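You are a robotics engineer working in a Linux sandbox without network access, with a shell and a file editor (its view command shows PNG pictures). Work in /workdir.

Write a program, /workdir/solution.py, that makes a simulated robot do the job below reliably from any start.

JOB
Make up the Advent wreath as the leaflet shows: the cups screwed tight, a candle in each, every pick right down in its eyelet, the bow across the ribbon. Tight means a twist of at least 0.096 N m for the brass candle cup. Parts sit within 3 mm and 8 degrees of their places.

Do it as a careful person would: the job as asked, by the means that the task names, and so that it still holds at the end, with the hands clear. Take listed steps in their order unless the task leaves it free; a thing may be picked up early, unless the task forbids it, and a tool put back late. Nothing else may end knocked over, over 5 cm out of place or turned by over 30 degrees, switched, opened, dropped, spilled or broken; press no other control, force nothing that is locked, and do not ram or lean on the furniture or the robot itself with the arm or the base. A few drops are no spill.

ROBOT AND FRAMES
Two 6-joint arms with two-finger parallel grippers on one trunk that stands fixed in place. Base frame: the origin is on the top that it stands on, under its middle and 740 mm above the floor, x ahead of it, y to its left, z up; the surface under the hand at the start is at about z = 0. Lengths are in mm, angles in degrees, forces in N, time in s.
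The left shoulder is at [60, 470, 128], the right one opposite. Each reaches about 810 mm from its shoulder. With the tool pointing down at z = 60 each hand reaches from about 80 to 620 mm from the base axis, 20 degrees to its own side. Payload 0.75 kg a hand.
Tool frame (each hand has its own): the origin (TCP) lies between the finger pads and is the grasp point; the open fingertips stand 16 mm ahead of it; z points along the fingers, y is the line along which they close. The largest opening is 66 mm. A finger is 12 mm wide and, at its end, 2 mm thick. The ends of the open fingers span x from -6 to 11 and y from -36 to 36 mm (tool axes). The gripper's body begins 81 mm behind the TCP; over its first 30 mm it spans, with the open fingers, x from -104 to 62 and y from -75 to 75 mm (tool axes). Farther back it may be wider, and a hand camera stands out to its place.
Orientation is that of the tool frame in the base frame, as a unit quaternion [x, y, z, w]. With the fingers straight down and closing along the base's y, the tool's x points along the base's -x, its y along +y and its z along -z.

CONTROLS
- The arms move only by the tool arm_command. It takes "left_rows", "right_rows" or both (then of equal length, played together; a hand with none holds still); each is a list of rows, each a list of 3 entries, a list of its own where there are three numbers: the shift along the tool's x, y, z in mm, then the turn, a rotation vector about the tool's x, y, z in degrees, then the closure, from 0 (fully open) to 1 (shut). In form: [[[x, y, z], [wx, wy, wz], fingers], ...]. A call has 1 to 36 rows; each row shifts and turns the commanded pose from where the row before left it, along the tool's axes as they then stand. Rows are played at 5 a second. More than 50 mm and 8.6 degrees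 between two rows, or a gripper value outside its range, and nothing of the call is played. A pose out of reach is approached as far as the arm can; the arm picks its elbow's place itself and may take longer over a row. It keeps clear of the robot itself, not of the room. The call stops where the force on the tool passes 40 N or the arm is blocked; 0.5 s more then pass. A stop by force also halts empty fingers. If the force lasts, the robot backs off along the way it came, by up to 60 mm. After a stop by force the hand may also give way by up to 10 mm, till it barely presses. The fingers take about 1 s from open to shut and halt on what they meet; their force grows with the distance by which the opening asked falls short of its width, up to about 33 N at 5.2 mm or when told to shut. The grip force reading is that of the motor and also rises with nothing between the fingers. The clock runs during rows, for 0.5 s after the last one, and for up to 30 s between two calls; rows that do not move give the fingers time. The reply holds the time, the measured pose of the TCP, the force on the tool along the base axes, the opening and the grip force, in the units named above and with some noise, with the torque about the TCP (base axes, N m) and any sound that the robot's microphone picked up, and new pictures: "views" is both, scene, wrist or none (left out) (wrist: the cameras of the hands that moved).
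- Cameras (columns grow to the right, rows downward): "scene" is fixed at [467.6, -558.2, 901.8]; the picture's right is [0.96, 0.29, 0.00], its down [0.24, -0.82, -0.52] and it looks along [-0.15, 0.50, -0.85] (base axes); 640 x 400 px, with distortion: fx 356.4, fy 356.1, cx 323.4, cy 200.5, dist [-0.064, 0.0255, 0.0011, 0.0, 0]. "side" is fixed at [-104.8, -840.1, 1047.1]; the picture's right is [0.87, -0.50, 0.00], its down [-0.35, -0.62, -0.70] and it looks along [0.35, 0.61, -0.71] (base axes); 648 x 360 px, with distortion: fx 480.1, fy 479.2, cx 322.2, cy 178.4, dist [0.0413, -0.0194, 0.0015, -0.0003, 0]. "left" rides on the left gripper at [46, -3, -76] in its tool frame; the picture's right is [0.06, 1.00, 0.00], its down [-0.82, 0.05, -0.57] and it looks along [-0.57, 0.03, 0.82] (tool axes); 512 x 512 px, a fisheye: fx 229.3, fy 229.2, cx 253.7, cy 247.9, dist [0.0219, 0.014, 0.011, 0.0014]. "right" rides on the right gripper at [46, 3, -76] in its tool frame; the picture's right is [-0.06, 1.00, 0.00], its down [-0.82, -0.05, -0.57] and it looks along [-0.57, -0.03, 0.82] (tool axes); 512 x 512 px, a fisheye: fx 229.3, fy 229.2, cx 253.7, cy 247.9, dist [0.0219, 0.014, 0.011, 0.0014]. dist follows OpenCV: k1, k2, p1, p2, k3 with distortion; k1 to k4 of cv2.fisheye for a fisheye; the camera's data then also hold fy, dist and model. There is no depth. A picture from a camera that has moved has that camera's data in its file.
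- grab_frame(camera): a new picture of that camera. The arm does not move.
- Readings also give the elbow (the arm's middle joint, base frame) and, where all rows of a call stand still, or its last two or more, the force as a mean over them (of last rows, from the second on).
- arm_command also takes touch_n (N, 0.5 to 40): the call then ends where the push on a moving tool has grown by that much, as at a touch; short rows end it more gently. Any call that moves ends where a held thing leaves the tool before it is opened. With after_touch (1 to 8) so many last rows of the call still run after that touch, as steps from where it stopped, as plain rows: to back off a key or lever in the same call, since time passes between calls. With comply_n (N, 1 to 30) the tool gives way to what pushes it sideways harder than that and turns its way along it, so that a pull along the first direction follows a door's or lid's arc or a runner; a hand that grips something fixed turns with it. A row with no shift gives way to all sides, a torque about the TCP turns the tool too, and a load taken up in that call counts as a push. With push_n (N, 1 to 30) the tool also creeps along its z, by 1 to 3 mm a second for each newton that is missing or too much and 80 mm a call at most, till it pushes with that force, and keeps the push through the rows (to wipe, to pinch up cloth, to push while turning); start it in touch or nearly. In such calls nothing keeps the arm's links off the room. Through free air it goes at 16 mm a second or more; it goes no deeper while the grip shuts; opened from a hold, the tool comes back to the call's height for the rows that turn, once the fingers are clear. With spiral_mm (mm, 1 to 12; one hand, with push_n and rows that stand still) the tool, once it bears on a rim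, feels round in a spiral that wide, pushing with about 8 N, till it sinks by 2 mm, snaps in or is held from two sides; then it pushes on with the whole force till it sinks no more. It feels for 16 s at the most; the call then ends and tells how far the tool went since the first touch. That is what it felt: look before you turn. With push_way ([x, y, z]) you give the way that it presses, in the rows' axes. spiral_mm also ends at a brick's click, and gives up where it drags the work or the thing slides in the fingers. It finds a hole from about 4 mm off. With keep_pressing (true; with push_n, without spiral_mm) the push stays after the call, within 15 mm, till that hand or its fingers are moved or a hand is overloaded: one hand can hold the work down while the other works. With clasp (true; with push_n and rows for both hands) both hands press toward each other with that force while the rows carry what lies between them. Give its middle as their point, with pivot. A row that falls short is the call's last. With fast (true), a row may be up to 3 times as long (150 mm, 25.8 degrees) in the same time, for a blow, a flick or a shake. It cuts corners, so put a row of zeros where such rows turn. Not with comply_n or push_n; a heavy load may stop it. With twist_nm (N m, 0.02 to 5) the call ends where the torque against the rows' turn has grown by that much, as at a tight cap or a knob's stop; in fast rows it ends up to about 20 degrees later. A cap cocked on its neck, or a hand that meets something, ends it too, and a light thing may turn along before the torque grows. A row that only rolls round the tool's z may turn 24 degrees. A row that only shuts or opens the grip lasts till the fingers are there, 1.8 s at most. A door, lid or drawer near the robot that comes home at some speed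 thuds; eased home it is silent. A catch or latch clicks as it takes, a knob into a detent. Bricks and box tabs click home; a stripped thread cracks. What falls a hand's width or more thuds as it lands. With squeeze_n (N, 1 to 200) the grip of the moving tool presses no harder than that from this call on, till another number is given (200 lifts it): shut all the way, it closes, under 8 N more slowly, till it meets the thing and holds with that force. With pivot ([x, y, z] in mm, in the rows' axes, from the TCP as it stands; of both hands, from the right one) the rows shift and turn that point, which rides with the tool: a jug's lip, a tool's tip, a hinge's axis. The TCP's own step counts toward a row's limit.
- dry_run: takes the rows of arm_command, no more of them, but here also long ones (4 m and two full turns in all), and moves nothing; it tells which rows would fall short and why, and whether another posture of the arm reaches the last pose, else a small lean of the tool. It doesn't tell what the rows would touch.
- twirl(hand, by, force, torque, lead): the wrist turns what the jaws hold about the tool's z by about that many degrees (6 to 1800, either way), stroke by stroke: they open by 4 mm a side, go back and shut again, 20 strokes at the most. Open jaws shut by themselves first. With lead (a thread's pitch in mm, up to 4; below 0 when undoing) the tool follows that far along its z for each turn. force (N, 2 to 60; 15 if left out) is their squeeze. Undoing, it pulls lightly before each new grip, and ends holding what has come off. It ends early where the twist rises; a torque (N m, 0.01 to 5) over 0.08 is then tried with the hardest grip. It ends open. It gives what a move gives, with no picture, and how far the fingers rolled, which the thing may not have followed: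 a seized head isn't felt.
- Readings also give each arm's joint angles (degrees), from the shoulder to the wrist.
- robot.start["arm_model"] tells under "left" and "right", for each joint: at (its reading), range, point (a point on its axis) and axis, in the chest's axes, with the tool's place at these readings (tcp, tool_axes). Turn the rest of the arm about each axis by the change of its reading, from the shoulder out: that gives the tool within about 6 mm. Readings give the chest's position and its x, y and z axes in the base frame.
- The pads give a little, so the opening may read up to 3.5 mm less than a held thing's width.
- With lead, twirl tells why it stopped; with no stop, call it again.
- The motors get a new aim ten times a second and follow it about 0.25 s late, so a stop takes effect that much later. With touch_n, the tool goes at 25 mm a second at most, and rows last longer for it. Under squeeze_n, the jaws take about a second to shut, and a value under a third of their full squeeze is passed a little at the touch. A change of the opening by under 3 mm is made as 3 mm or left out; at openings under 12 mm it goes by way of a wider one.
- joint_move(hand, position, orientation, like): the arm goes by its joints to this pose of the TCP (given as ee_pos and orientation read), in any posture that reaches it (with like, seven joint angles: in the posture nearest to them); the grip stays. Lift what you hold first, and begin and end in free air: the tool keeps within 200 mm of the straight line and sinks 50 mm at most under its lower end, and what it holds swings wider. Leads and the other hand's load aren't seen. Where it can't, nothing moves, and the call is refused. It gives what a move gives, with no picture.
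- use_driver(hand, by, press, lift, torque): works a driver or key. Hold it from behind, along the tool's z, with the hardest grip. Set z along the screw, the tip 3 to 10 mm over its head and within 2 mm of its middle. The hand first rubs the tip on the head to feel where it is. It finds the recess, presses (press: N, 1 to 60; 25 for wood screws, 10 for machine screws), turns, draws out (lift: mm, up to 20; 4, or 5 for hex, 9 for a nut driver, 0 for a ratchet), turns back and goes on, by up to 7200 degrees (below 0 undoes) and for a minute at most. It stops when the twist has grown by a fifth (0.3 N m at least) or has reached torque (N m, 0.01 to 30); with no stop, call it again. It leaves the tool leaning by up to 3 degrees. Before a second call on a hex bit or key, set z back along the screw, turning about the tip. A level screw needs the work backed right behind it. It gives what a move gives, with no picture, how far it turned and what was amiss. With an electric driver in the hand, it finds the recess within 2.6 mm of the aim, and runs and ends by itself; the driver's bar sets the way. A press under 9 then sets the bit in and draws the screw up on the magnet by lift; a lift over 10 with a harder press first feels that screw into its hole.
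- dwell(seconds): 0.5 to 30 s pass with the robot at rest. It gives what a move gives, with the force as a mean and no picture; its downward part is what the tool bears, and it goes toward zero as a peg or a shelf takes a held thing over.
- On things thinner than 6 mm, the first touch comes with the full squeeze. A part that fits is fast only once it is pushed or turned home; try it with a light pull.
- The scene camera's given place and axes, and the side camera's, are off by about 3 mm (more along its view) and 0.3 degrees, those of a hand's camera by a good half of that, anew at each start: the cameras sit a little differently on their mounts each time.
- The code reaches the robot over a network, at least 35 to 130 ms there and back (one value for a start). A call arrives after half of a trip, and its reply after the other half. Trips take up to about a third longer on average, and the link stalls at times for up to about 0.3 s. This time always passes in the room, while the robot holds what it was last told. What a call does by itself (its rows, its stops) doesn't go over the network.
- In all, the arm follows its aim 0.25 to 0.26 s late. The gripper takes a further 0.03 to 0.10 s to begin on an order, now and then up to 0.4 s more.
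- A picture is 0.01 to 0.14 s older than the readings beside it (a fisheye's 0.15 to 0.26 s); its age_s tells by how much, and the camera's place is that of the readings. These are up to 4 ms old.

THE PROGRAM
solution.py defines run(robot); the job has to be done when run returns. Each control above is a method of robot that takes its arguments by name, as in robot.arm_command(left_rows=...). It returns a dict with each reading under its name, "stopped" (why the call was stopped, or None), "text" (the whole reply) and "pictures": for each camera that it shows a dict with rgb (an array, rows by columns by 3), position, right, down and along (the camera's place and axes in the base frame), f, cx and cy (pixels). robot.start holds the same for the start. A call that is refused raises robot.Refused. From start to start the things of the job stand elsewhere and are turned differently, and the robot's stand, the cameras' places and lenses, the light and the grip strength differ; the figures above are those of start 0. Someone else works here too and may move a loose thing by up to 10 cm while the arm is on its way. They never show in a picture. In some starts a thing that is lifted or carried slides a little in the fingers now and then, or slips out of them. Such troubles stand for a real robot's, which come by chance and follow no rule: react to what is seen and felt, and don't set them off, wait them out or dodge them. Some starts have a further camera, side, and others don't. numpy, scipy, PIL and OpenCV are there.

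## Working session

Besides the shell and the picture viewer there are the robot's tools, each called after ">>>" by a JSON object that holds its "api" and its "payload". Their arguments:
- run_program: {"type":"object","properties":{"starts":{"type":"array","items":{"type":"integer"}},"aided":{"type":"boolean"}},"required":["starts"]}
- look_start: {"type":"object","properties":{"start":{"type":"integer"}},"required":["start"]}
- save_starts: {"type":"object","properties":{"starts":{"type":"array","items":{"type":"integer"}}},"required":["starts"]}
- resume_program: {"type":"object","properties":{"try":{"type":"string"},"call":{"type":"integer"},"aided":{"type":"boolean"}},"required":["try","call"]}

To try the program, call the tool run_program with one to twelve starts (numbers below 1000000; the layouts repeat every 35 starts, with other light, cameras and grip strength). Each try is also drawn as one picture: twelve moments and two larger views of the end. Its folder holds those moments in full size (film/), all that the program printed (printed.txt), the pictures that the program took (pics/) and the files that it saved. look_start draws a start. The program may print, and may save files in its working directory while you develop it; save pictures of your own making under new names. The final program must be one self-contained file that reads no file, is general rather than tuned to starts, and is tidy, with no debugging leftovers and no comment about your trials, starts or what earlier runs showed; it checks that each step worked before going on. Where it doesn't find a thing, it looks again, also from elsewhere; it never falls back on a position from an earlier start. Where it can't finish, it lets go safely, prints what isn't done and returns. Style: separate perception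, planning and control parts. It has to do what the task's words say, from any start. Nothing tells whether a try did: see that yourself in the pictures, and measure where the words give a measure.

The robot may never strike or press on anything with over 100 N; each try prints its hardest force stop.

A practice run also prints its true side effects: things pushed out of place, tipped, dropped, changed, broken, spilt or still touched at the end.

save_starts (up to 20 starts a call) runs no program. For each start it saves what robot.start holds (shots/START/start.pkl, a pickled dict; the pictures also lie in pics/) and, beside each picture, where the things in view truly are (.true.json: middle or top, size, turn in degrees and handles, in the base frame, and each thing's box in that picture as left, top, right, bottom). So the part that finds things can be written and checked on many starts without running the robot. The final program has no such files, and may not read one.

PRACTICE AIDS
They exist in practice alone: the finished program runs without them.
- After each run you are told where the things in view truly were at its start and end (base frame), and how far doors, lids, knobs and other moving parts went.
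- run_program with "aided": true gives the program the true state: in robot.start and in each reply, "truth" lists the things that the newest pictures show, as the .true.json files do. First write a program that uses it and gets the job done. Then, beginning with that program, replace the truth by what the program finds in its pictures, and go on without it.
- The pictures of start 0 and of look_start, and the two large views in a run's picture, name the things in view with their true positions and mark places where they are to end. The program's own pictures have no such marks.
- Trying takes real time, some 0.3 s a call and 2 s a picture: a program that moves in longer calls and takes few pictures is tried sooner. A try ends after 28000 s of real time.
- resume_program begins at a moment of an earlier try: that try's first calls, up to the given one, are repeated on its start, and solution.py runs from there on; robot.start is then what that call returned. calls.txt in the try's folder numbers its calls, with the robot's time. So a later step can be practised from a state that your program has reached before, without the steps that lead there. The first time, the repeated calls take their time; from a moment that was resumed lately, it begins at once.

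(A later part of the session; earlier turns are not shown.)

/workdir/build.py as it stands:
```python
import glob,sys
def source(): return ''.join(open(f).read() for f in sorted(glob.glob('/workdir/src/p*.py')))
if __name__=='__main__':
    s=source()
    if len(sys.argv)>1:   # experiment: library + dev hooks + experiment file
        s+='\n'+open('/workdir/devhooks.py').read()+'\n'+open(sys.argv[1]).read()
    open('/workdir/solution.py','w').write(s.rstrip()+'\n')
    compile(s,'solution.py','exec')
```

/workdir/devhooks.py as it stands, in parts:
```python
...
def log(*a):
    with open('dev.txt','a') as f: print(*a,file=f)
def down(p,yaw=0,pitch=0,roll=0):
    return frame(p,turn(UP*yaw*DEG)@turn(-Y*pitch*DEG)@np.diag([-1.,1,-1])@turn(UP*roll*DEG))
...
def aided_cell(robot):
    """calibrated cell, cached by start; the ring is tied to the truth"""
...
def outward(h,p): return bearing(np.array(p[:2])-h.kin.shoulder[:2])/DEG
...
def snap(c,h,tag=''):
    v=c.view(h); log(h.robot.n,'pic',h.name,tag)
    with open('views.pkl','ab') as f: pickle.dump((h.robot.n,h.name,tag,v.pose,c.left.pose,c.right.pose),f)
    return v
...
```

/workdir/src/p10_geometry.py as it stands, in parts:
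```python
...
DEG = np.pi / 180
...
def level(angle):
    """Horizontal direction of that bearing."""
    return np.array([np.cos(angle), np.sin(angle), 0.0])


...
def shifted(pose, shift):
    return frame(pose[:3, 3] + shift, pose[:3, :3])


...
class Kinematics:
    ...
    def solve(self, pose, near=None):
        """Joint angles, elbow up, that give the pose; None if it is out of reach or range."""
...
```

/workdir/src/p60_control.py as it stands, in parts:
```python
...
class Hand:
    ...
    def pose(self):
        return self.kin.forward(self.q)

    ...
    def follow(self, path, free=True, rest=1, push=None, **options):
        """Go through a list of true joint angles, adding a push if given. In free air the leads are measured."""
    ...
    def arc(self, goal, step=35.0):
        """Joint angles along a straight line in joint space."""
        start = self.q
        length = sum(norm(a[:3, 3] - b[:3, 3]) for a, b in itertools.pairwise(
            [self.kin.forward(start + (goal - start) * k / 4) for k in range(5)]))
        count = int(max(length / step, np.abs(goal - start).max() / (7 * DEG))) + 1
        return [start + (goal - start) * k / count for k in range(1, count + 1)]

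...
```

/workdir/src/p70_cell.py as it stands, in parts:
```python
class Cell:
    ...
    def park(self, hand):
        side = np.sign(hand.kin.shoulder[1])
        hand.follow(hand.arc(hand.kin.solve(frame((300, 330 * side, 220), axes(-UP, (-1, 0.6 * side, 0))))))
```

```bash
cd /workdir && cat lv.py pv.py mont.py tab.py lib.py t4.py ortho.py e4.py; python tab.py | head -80
```

```text
# lv.py run calls [cols] [x0 y0 x1 y1 scale] [out]  (call numbers of log.pkl)
import sys,cv2
from mont import *
from dev import load
L=load(sys.argv[1]); ims=[]
cols=int(sys.argv[3]) if len(sys.argv)>3 else 3
for part in sys.argv[2].split(','):
    a,_,b=part.partition('-')
    for n,name,kw,d in L:
        if int(a)<=n<=int(b or a):
            for h,p in (d.get('pictures') or {}).items():
                im=p['rgb'][...,::-1].copy()
                if len(sys.argv)>4:
                    x0,y0,x1,y1=map(int,sys.argv[4:8]); k=float(sys.argv[8]); im=cv2.resize(im[y0:y1,x0:x1],None,fx=k,fy=k,interpolation=cv2.INTER_CUBIC)
                ims.append(lab(im,f'{n}{h[0]}'))
mont(ims,min(cols,len(ims)),sys.argv[9] if len(sys.argv)>9 else 'v/a.png'); print(len(ims))
# pv.py run first last [cols] [crop x0 y0 x1 y1 scale]
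import sys,glob,cv2,re
from mont import *
run=sys.argv[1]; sel=sys.argv[2]
fs=sorted(f for f in glob.glob(f'runs/{run}/pics/*.png') if 'left' in f or 'right' in f)
num=lambda f:int(f.split('/')[-1].split('_')[0])
keep=[]
for part in sel.split(','):
    a,_,b=part.partition('-'); keep+=[f for f in fs if int(a)<=num(f)<=int(b or a)]
cols=int(sys.argv[3]) if len(sys.argv)>3 else 3
ims=[]
for f in keep:
    im=cv2.imread(f)
    if len(sys.argv)>4:
        x0,y0,x1,y1=map(int,sys.argv[4:8]); k=float(sys.argv[8]); im=cv2.resize(im[y0:y1,x0:x1],None,fx=k,fy=k,interpolation=cv2.INTER_CUBIC)
    ims.append(lab(im,f.split('/')[-1][:-4]))
mont(ims,min(cols,len(ims)),sys.argv[9] if len(sys.argv)>9 else 'v/a.png'); print(len(ims))
import sys,cv2,numpy as np
def mont(ims,cols,out=None):
    h=max(i.shape[0] for i in ims); w=max(i.shape[1] for i in ims)
    rows=(len(ims)+cols-1)//cols
    M=np.zeros((rows*h,cols*w,3),np.uint8)
    for k,i in enumerate(ims):
        if i.ndim==2: i=cv2.cvtColor(i,cv2.COLOR_GRAY2BGR)
        M[(k//cols)*h:(k//cols)*h+i.shape[0],(k%cols)*w:(k%cols)*w+i.shape[1]]=i
    if out: cv2.imwrite(out,M)
    return M
def lab(im,t):
    im=im.copy(); cv2.putText(im,str(t),(5,20),0,0.7,(0,0,0),4); cv2.putText(im,str(t),(5,20),0,0.7,(0,255,255),2); return im
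import json,glob,pickle
for s in range(35):
    th={}
    for f in sorted(glob.glob(f'shots/{s}/pics/*.true.json')):
        for t in json.load(open(f))['things']:
            th[(t['name'],tuple(t['centre']))]=t
    d=pickle.load(open(f'shots/{s}/start.pkl','rb'))
    print('START',s,list(d['pictures']), d['pictures']['scene']['position'], d['pictures']['scene']['rgb'].shape, d['left_ee_pos'], d['right_ee_pos'])
    names=sorted(set(k[0] for k in th))
    for n in names:
        print('  ',n, ' | '.join('%d %d %d y%d%s'%(*t['centre'],t['yaw'],(' T%d'%t['tilt'] if t['tilt'] else '')) for k,t in th.items() if k[0]==n))
import glob
for _f in sorted(glob.glob('/workdir/src/p*.py')): exec(compile(open(_f).read(),_f,'exec'))
from dev import load
from mont import mont,lab
import pickle,json,sys,time
from lib import *
import lib
np.set_printoptions(precision=2,suppress=True,linewidth=200)
def replay(run):
    L=load(run); st=L[0][3]; last=st; V=[]
    K={h:Kinematics(st,h) for h in('left','right')}; bal={h:white_balance(st['pictures'][h]['rgb']) for h in K}
    for n,name,kw,d in L:
        if 'left_ee_pos' in d: last=d
        for h,p in (d.get('pictures') or {}).items():
            if h in K: V.append((n,h,View(K[h],p,np.radians(last[h+'_joint angles'])[Kinematics.JOINTS],last[h+'_opening'],bal[h])))
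    return st,K,V
if __name__=='__main__':
  for run in ['005_start0','005_start12','005_start5','006_start0','006_start1']:
    st,K,V=replay(run); tr=[t for t in st['truth'] if t['name']=='fir ring'][0]
    a=(tr['yaw']-90)*DEG; true=np.array(tr['centre'][:2])-2*level(a)[:2]
    lib.RING_Z=45; ring=np.r_[true,a]; S=[]
    for n,h,v in V[:30]:
        v.update()
        score,r,scale=match_ring(v,ring,range(11),54,np.arange(-12,13,2)*DEG,np.arange(.85,1.16,.03))
        f=measure_seats(v,r,range(11),scale) if score>1.8 else {}
        if len(f)>=3:
            S.append((v,f)); ring,_=calibrate(S,ring); S[-1]=(v,measure_seats(v,ring,range(11)) or f)
    for z in (41,45,49):
        lib.RING_Z=z
        for k in range(2): ring,m=calibrate(S,ring)
        cost=m*m/1.44*2*sum(len(f) for _,f in S)+sum(((k.errors/k.ERROR_SPREAD)**2).sum() for k in K.values())
        print(run,len(S),z,'%.3f %.1f'%(m,cost),ring[:2]-true,wrap(ring[2]-a)/DEG,*[np.r_[k.errors[:10]/DEG] for k in K.values()])
from lib import *
def views(run):
    import glob
    out={}
    with open(glob.glob(f'runs/{run}*/views.pkl')[0],'rb') as f:
        while True:
            try: v=pickle.load(f); out[v[0]]=v[1:]
            except EOFError: return out
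def side(L,V,n,origin,up=UP,w=30,z=(-10,45),k=8,grid=5,across=None):
    """picture laid on the plane through the axis, facing the camera, with a mm grid"""
    h,tag,pose,*_=V[n]; pic=[d for m,_,_,d in L if m==n][0]['pictures'][h]; lens=Lens(pic)
    r=unit(cross(origin-pose[:3,3],up)) if across is None else across
    u,v=np.meshgrid(np.arange(-w,w,1/k),np.arange(z[1],z[0],-1/k))
    P=origin+u[...,None]*r+v[...,None]*up
    px=lens.pixels((P-pose[:3,3])@pose[:3,:3]).astype(np.float32)
    im=cv2.remap(pic['rgb'][...,::-1].copy(),px[...,0],px[...,1],cv2.INTER_CUBIC); o=im.copy()
    for a in range(-w,w,grid):
        cv2.line(o,((a+w)*k,0),((a+w)*k,9999),(255,255,0),1)
    for a in range(z[0],z[1],grid):
        cv2.line(o,(0,(z[1]-a)*k),(9999,(z[1]-a)*k),(255,255,0),1)
    im=cv2.addWeighted(im,.7,o,.3,0)
    for a in range(-w,w,grid*2): cv2.putText(im,str(a),((a+w)*k,12),0,.45,(0,255,255))
    for a in range(z[0],z[1],grid): cv2.putText(im,str(a),(0,(z[1]-a)*k),0,.45,(0,255,255))
    el=np.degrees(np.arcsin(unit(pose[:3,3]-origin)@up))
    cv2.putText(im,'%d el %.0f d %.0f'%(n,el,norm(pose[:3,3]-origin)),(40,im.shape[0]-8),0,.6,(0,255,255),2)
    return im
def run(robot):
    r,c=aided_cell(robot); L,R=c.left,c.right
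    S=seat_points(c.ring); far=np.linalg.norm((S-R.kin.shoulder)[:,:2],axis=1); order=[k for k in np.argsort(far) if k>4]
    for name,k,above in (('red b',order[0],-7),('pine',order[1],-14),('bow',4,6)):
        t=min(things(c,name),key=lambda t:t['centre'][0]); p=np.array(t['centre'],float)+c.off; top=t['foot_top_z'][1]
        yaw=outward(R,p)
        if name=='bow': yaw=yaw+(t['yaw']-yaw+90)%180-90
        g=down([*p[:2],150],yaw); goto(R,g); p=tr(c,R,name,p)
        g=down([*p[:2],top+30],yaw); R.follow(R.line(g,10)); R.settle(g); snap(c,R,'over')
        g=down([*p[:2],top+above],yaw); R.follow(R.line(g,5)); state(R,'at'); snap(c,R,'at')
        R.grip(0,8,squeeze_n=15); state(R,'gripped'); snap(c,R,'gripped'); length=R.pose[2,3]-t['foot_top_z'][0]
        R.follow(R.line(shifted(g,[0,0,90]),15)); snap(c,R,'lifted'); tr(c,R,name,p)
        show=np.r_[280,-30,190]
        goto(R,down(show,outward(R,show),0,30)); state(R,'show')
        look_from(c,L,show-[0,0,20],70,110,tag='side')
        if name=='bow': goto(R,down(show,outward(R,show),0,-60)); snap(c,L)
        s=S[k]; yaw=outward(R,s); log('seat',s,'len',length)
        if name=='bow': yaw=yaw+(c.ring[2]/DEG+90-yaw+90)%180-90
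        goto(R,down([*s[:2],190],yaw)); g=down([*s[:2],45+length+20],yaw); R.follow(R.line(g,10)); R.settle(g); state(R); snap(c,R,'over seat'); tr(c,R,name,s)
        look_from(c,L,s+[0,0,10],50,200,tag='over seat')
        for z in (6,2,-2,-6,-10,-14,-18,-22,-26,-30,-34):
            R.follow(R.line(down([*s[:2],45+length+z],yaw),2),free=z>3); state(R,z)
            if z in (2,-10): snap(c,L); tr(c,R,name,s)
            if R.force[2]>16: break
        snap(c,L); snap(c,R); tr(c,R,name,s)
        R.follow(R.line(R.pose),free=False)
        R.grip(50,5); R.follow(R.line(shifted(R.pose,[0,0,80]),10)); snap(c,L); tr(c,R,name,s); c.park(L)
    c.park(R)
    # cup
    t=min([t for t in things(c,'cup') if t['tilt']==0 and t['centre'][2]==28],key=lambda t:t['centre'][1]); p=np.array(t['centre'],float)+c.off; yaw=outward(L,p)
    g=down([*p[:2],110],yaw); goto(L,g); p=tr(c,L,'cup',p)
    g=down([*p[:2],70],yaw); L.follow(L.line(g,10)); L.settle(g)
    g=down([*p[:2],12+37],yaw); L.follow(L.line(g,5)); state(L,'at cup'); L.grip(0,6); state(L,'gripped'); snap(c,L)
    L.follow(L.line(shifted(g,[0,0,90]),15))
    s=S[:4][np.argmin(np.linalg.norm(S[:4]-L.kin.shoulder,axis=1))]; yaw=outward(L,s); log('seat',s)
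    g=down([*s[:2],45+37+25],yaw,0,-150); goto(L,shifted(g,[0,0,30])); L.follow(L.line(g,8)); L.settle(g); state(L); tr(c,L,'cup',s)
    for z in (12,8,5,2,0,-2):
        L.follow(L.line(down([*s[:2],45+37+z],yaw,0,-150),3),free=z>9); state(L,z)
    tr(c,L,'cup',s)
    for k in range(5):
        for m in range(5):
            L.read(r.arm_command(left_rows=[[[0,0,.2/3],[0,0,20],1]]*3+[[[0,0,0],[0,0,0],1]]*2)); state(L,'roll %.0f'%(L.reading[5]/DEG))
            if k>1: extra(L)
        tr(c,L,'cup',s); tr(c,L,'fir ring')
        L.read(r.arm_command(left_rows=[[[0,0,0],[0,0,0],.35]]*2+[[[0,0,0],[0,0,-20],.35]]*15+[[[0,0,0],[0,0,0],1]]*5)); state(L,'back')
    L.lose_aim(); L.grip(60,4); L.follow(L.line(shifted(L.pose,[0,0,80]),10)); snap(c,L)
    # candle
    t=min(things(c,'advent'),key=lambda t:t['centre'][1]); p=np.array(t['centre'],float)+c.off; yaw=0
    goto(L,down([*p[:2],190],yaw)); g=down([*p[:2],140],yaw); L.follow(L.line(g,10)); L.settle(g); snap(c,L)
    g=down([*p[:2],92],yaw); L.follow(L.line(g,6)); state(L,'at candle'); snap(c,L); L.grip(0,8,squeeze_n=20); state(L,'gripped'); snap(c,L)
    L.follow(L.line(shifted(g,[0,0,100]),10)); snap(c,L); tr(c,L,'advent',p)
    s=tr(c,L,'cup',s); yaw=outward(L,s)
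    goto(L,down([*s[:2],200],yaw)); look_from(c,R,np.r_[s[:2],130],60,170,tag='candle')
    g=down([*s[:2],77+80+15],yaw); L.follow(L.line(g,8)); L.settle(g); state(L); snap(c,L); tr(c,L,'advent',s)
    for z in (4,0,-4,-8,-12,-16,-20,-24,-28,-32):
        L.follow(L.line(down([*s[:2],77+80+z],yaw),2),free=z>3); state(L,z)
        if L.force[2]>16: break
    snap(c,R); tr(c,L,'advent',s); L.follow(L.line(L.pose),free=False)
    L.grip(50,5); L.follow(L.line(shifted(L.pose,[0,0,60]),10)); snap(c,R); tr(c,L,'advent',s)
START 0 ['scene', 'right', 'left', 'side'] [ 467.6 -558.2  901.8] (400, 640, 3) [336.5, 104.6, 228.6] [321.7, -142.8, 229.5]
   advent candle 470 110 63 y-94 | 474 170 63 y-94 | 478 230 63 y-94 | 481 290 63 y-94
   brass candle cup 377 136 28 y-94 | 408 198 28 y-17 | 306 149 28 y-2 | 203 306 20 y167 T63
   fir ring 376 -64 32 y-94
   gold bauble pick 418 -418 40 y-94 | 338 -252 40 y-94
   pine cone pick 423 -338 45 y-94 | 299 -398 43 y-85
   red bauble pick 453 -272 38 y-33 | 333 -332 40 y-94
   stiff bow pick 164 -303 18 y3
START 1 ['scene', 'right', 'left', 'side'] [ 523.3  677.5 1203.4] (400, 640, 3) [356.3, 218.3, 231.0] [331.0, -121.2, 254.7]
   advent candle 455 168 63 y-90 | 454 228 63 y-90 | 454 288 63 y-90 | 453 348 63 y-90
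   brass candle cup 344 205 28 y148 | 379 327 28 y170 | 194 210 28 y54 | 217 317 28 y124
   fir ring 359 -42 32 y1
   gold bauble pick 473 -365 38 y-100 | 347 -203 40 y-90
   pine cone pick 438 -282 45 y-90 | 349 -363 45 y-90
   red bauble pick 437 -202 40 y-90 | 348 -283 40 y-90
   stiff bow pick 206 -284 30 y68
START 2 ['scene', 'right', 'left', 'side'] [ -916.  -1310.5  1468.4] (400, 640, 3) [330.8, 122.8, 262.6] [354.3, -219.6, 231.2]
   advent candle 463 96 63 y-91 | 465 156 63 y-91 | 466 216 63 y-91 | 467 276 63 y-91
   brass candle cup 407 109 28 y-155 | 404 217 28 y114 | 229 124 28 y-128 | 223 270 28 y85
   fir ring 364 -86 32 y84
   gold bauble pick 587 -433 11 y123 T70 | 346 -272 40 y-91
   pine cone pick 434 -354 45 y-91 | 343 -432 45 y-91
   red bauble pick 436 -274 40 y-91 | 345 -352 40 y-91
   stiff bow pick 174 -286 18 y63
START 3 ['scene', 'right', 'left', 'side'] [ 483.7 -485.7  907.1] (400, 640, 3) [306.1, 177.1, 252.3] [330.3, -120.8, 228.9]
   advent candle 429 166 63 y-89 | 428 226 63 y-89 | 426 286 63 y-89 | 425 346 63 y-89
   brass candle cup 367 196 28 y-93 | 367 307 28 y-84 | 255 197 28 y73 | 174 318 28 y-136
   fir ring 350 -16 32 y-89
   gold bauble pick 420 -365 40 y-89 | 326 -206 40 y-89
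   pine cone pick 418 -285 45 y-89 | 369 -337 43 y-119
   red bauble pick 416 -205 40 y-89 | 328 -286 40 y-89
   stiff bow pick 198 -299 30 y100
START 4 ['scene', 'right', 'left', 'side'] [-116.3 -896.3  893.5] (400, 640, 3) [307.4, 175.4, 229.8] [347.4, -51.1, 227.6]
   advent candle 436 198 63 y-90 | 435 258 63 y-90 | 435 318 63 y-90 | 435 378 63 y-90
   brass candle cup 355 207 28 y-9 | 388 358 28 y84 | 262 255 28 y-109 | 210 331 28 y64
   fir ring 353 18 32 y-90
   gold bauble pick 417 -332 40 y-90 | 303 -163 38 y-145
   pine cone pick 417 -252 45 y-90 | 365 -314 43 y-64
   red bauble pick 416 -172 40 y-90 | 306 -254 39 y119 T4
   stiff bow pick 162 -216 18 y-107
START 5 ['scene', 'right', 'left', 'side'] [ 596.8 1082.   841.4] (400, 640, 3) [295.8, 195.6, 269.7] [282.1, -53.9, 276.0]
   advent candle 448 209 63 y-85 | 443 268 63 y-85 | 437 328 63 y-85 | 432 388 63 y-85
   brass candle cup 323 199 28 y26 | 314 320 28 y106 | 220 247 28 y94 | 230 424 17 y-1 T7
   fir ring 382 22 32 y-85
   gold bauble pick 476 -321 40 y-85 | 372 -170 40 y-85
   pine cone pick 468 -241 45 y-85 | 419 -302 43 y11
   red bauble pick 461 -162 40 y-85 | 379 -250 40 y-85
   stiff bow pick 238 -264 24 y10 T54
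START 6 ['scene', 'right', 'left', 'side'] [ -346.8 -1037.4  1270.5] (400, 640, 3) [313.8, 163.9, 261.3] [323.7, -137.5, 228.9]
   advent candle 466 149 63 y-90 | 467 209 63 y-90 | 467 269 63 y-90 | 468 329 63 y-90
   brass candle cup 381 158 28 y-87 | 393 298 28 y128 | 251 202 28 y57 | 264 322 28 y133
   fir ring 382 -31 32 y-90
   gold bauble pick 443 -381 40 y-90 | 354 -220 40 y-90
   pine cone pick 474 -283 43 y99 | 386 -388 43 y135
   red bauble pick 444 -221 40 y-90 | 353 -300 40 y-90
   stiff bow pick 184 -263 14 y91 T95
START 7 ['scene', 'right', 'left', 'side'] [ 571.4 -519.7  904.3] (400, 640, 3) [344.3, 76.9, 228.4] [301.6, -184.0, 268.4]
   advent candle 468 96 63 y-91 | 469 156 63 y-91 | 470 216 63 y-91 | 471 276 63 y-91
   brass candle cup 392 93 28 y63 | 344 223 28 y-126 | 308 116 28 y-47 | 214 272 28 y178
   fir ring 382 -82 32 y-91
   gold bauble pick 460 -420 39 y-150 T3 | 352 -272 40 y-91
   pine cone pick 441 -353 45 y-91 | 375 -412 43 y-148
   red bauble pick 442 -273 40 y-91 | 351 -352 40 y-91
   stiff bow pick 184 -344 18 y152
START 8 ['scene', 'right', 'left', 'side'] [-269.   559.3  645.8] (400, 640, 3) [336.7, 248.3, 255.0] [333.8, -111.2, 228.7]
   advent candle 430 176 63 y-92 | 432 236 63 y-92 | 433 296 63 y-92 | 435 356 63 y-92
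   brass candle cup 351 195 28 y163 | 338 283 28 y-92 | 139 214 16 y144 | 172 382 28 y133
   fir ring 342 -2 32 y-92
   gold bauble pick 396 -354 40 y-92 | 289 -184 39 y179 T7
   pine cone pick 398 -274 45 y-92 | 352 -347 26 y94 T68
   red bauble pick 400 -194 40 y-92 | 308 -271 40 y-92
   stiff bow pick 128 -220 18 y-136
START 9 ['scene', 'right', 'left', 'side'] [ 451.5 -781.6  641.4] (400, 640, 3) [336.5, 107.8, 261.4] [321.3, -142.9, 229.1]
   advent candle 458 131 63 y-89 | 456 191 63 y-89 | 455 251 63 y-89 | 453 311 63 y-89
   brass candle cup 387 157 28 y25 | 345 288 28 y132 | 260 152 28 y-69 | 264 271 28 y-89
   fir ring 380 -51 32 y-89
   gold bauble pick 451 -399 40 y-89 | 357 -241 40 y-89
   pine cone pick 449 -319 45 y-89 | 361 -401 45 y-89
   red bauble pick 469 -261 39 y18 T7 | 359 -321 40 y-89
   stiff bow pick 198 -322 19 y6 T90Traceback (most recent call last):
  File "/workdir/tab.py", line 11, in <module>
    print('  ',n, ' | '.join('%d %d %d y%d%s'%(*t['centre'],t['yaw'],(' T%d'%t['tilt'] if t['tilt'] else '')) for k,t in th.items() if k[0]==n))
    ~~~~~^^^^^^^^^^^^^^^^^^^^^^^^^^^^^^^^^^^^^^^^^^^^^^^^^^^^^^^^^^^^^^^^^^^^^^^^^^^^^^^^^^^^^^^^^^^^^^^^^^^^^^^^^^^^^^^^^^^^^^^^^^^^^^^^^^^^^^^
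BrokenPipeError: [Errno 32] Broken pipe
```

View /workdir/start0/pics/000_scene.png

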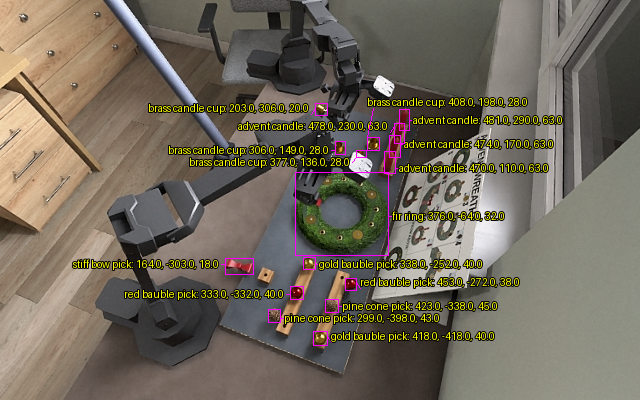

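```bash
cd /workdir && python lv.py 011 36,40,53,88,92,140,144,197,260,264,277,159 4 0 0 512 512 0.75
```

```text
12
```

View /workdir/v/a.png

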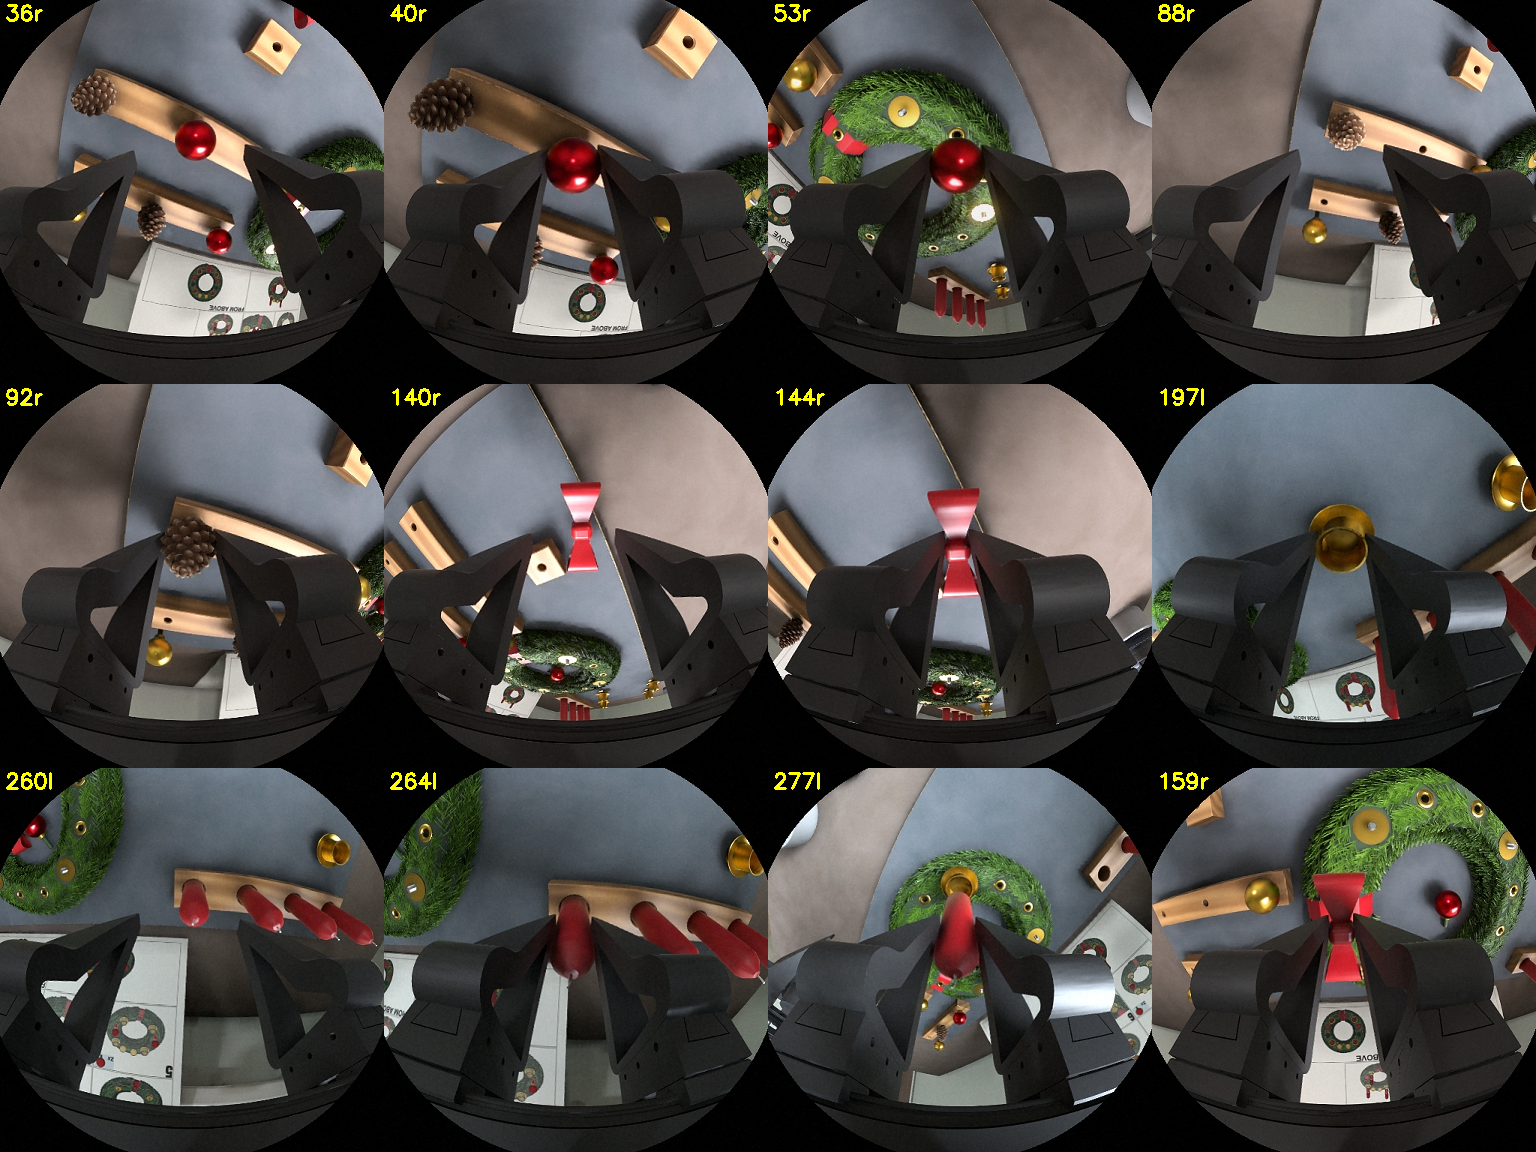

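```bash
cd /workdir && cat > e6.py <<'EOF'
def run(robot):
    r,c=aided_cell(robot); L,R=c.left,c.right
    pickle.dump((c.ring,L.kin.errors,R.kin.errors,c.off),open('cal.pkl','wb'))
    for h,s in ((L,1),(R,-1)):
        seen={}
        for rad,b in ((490,-20),(370,-20),(250,-20),(250,-68),(370,-68),(490,-62)):
            p=h.kin.shoulder+level(b*s*DEG)*rad; g=down([*p[:2],220],b*s)
            q=h.kin.solve(g)
            if q is None: log('no',rad,b); continue
            h.follow(h.arc(q),rest=2); snap(c,h,'survey')
            for t in r._r.last_truth if hasattr(r._r,'last_truth') else []: pass
        T=[t for t in c.truth if t['name']!='fir ring' and t['centre'][1]*s>0]
        T.sort(key=lambda t:outward(h,t['centre']))
        candles=0
        for t in T:
            p=np.array(t['centre'],float)+c.off
            if 'advent' in t['name']:
                candles+=1
                if candles in (2,4): continue
                p[2]=100
            yaw=outward(h,p)
            for pitch,dy in ((0,0),(35,0)):
                g=down(p,yaw+dy,pitch); g=shifted(g,-g[:3,2]*(75 if pitch else 65))
                if g[2,3]<135 and h is L and g[0,3]>330: g=shifted(g,-g[:3,2]*(135-g[2,3])/-g[2,2])
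                q=h.kin.solve(g)
                if q is None: log('no',t['name'],pitch); continue
                if pitch==0:
                    up=h.kin.solve(shifted(h.pose,[0,0,max(0,150-h.pose[2,3])]))
                    if up is not None: h.follow(h.arc(up),rest=0)
                    up=h.kin.solve(shifted(g,[0,0,max(0,150-g[2,3])]))
                    if up is not None: h.follow(h.arc(up),rest=0)
                h.follow(h.arc(q),rest=2); snap(c,h,'close|%s|%d %d %d'%(t['name'],*t['centre']))
        up=h.kin.solve(shifted(h.pose,[0,0,70]))
        if up is not None: h.follow(h.arc(up),rest=0)
        c.park(h)
EOF
sed -i '/last_truth/d' e6.py; python build.py e6.py
```

```text
(no output)
```

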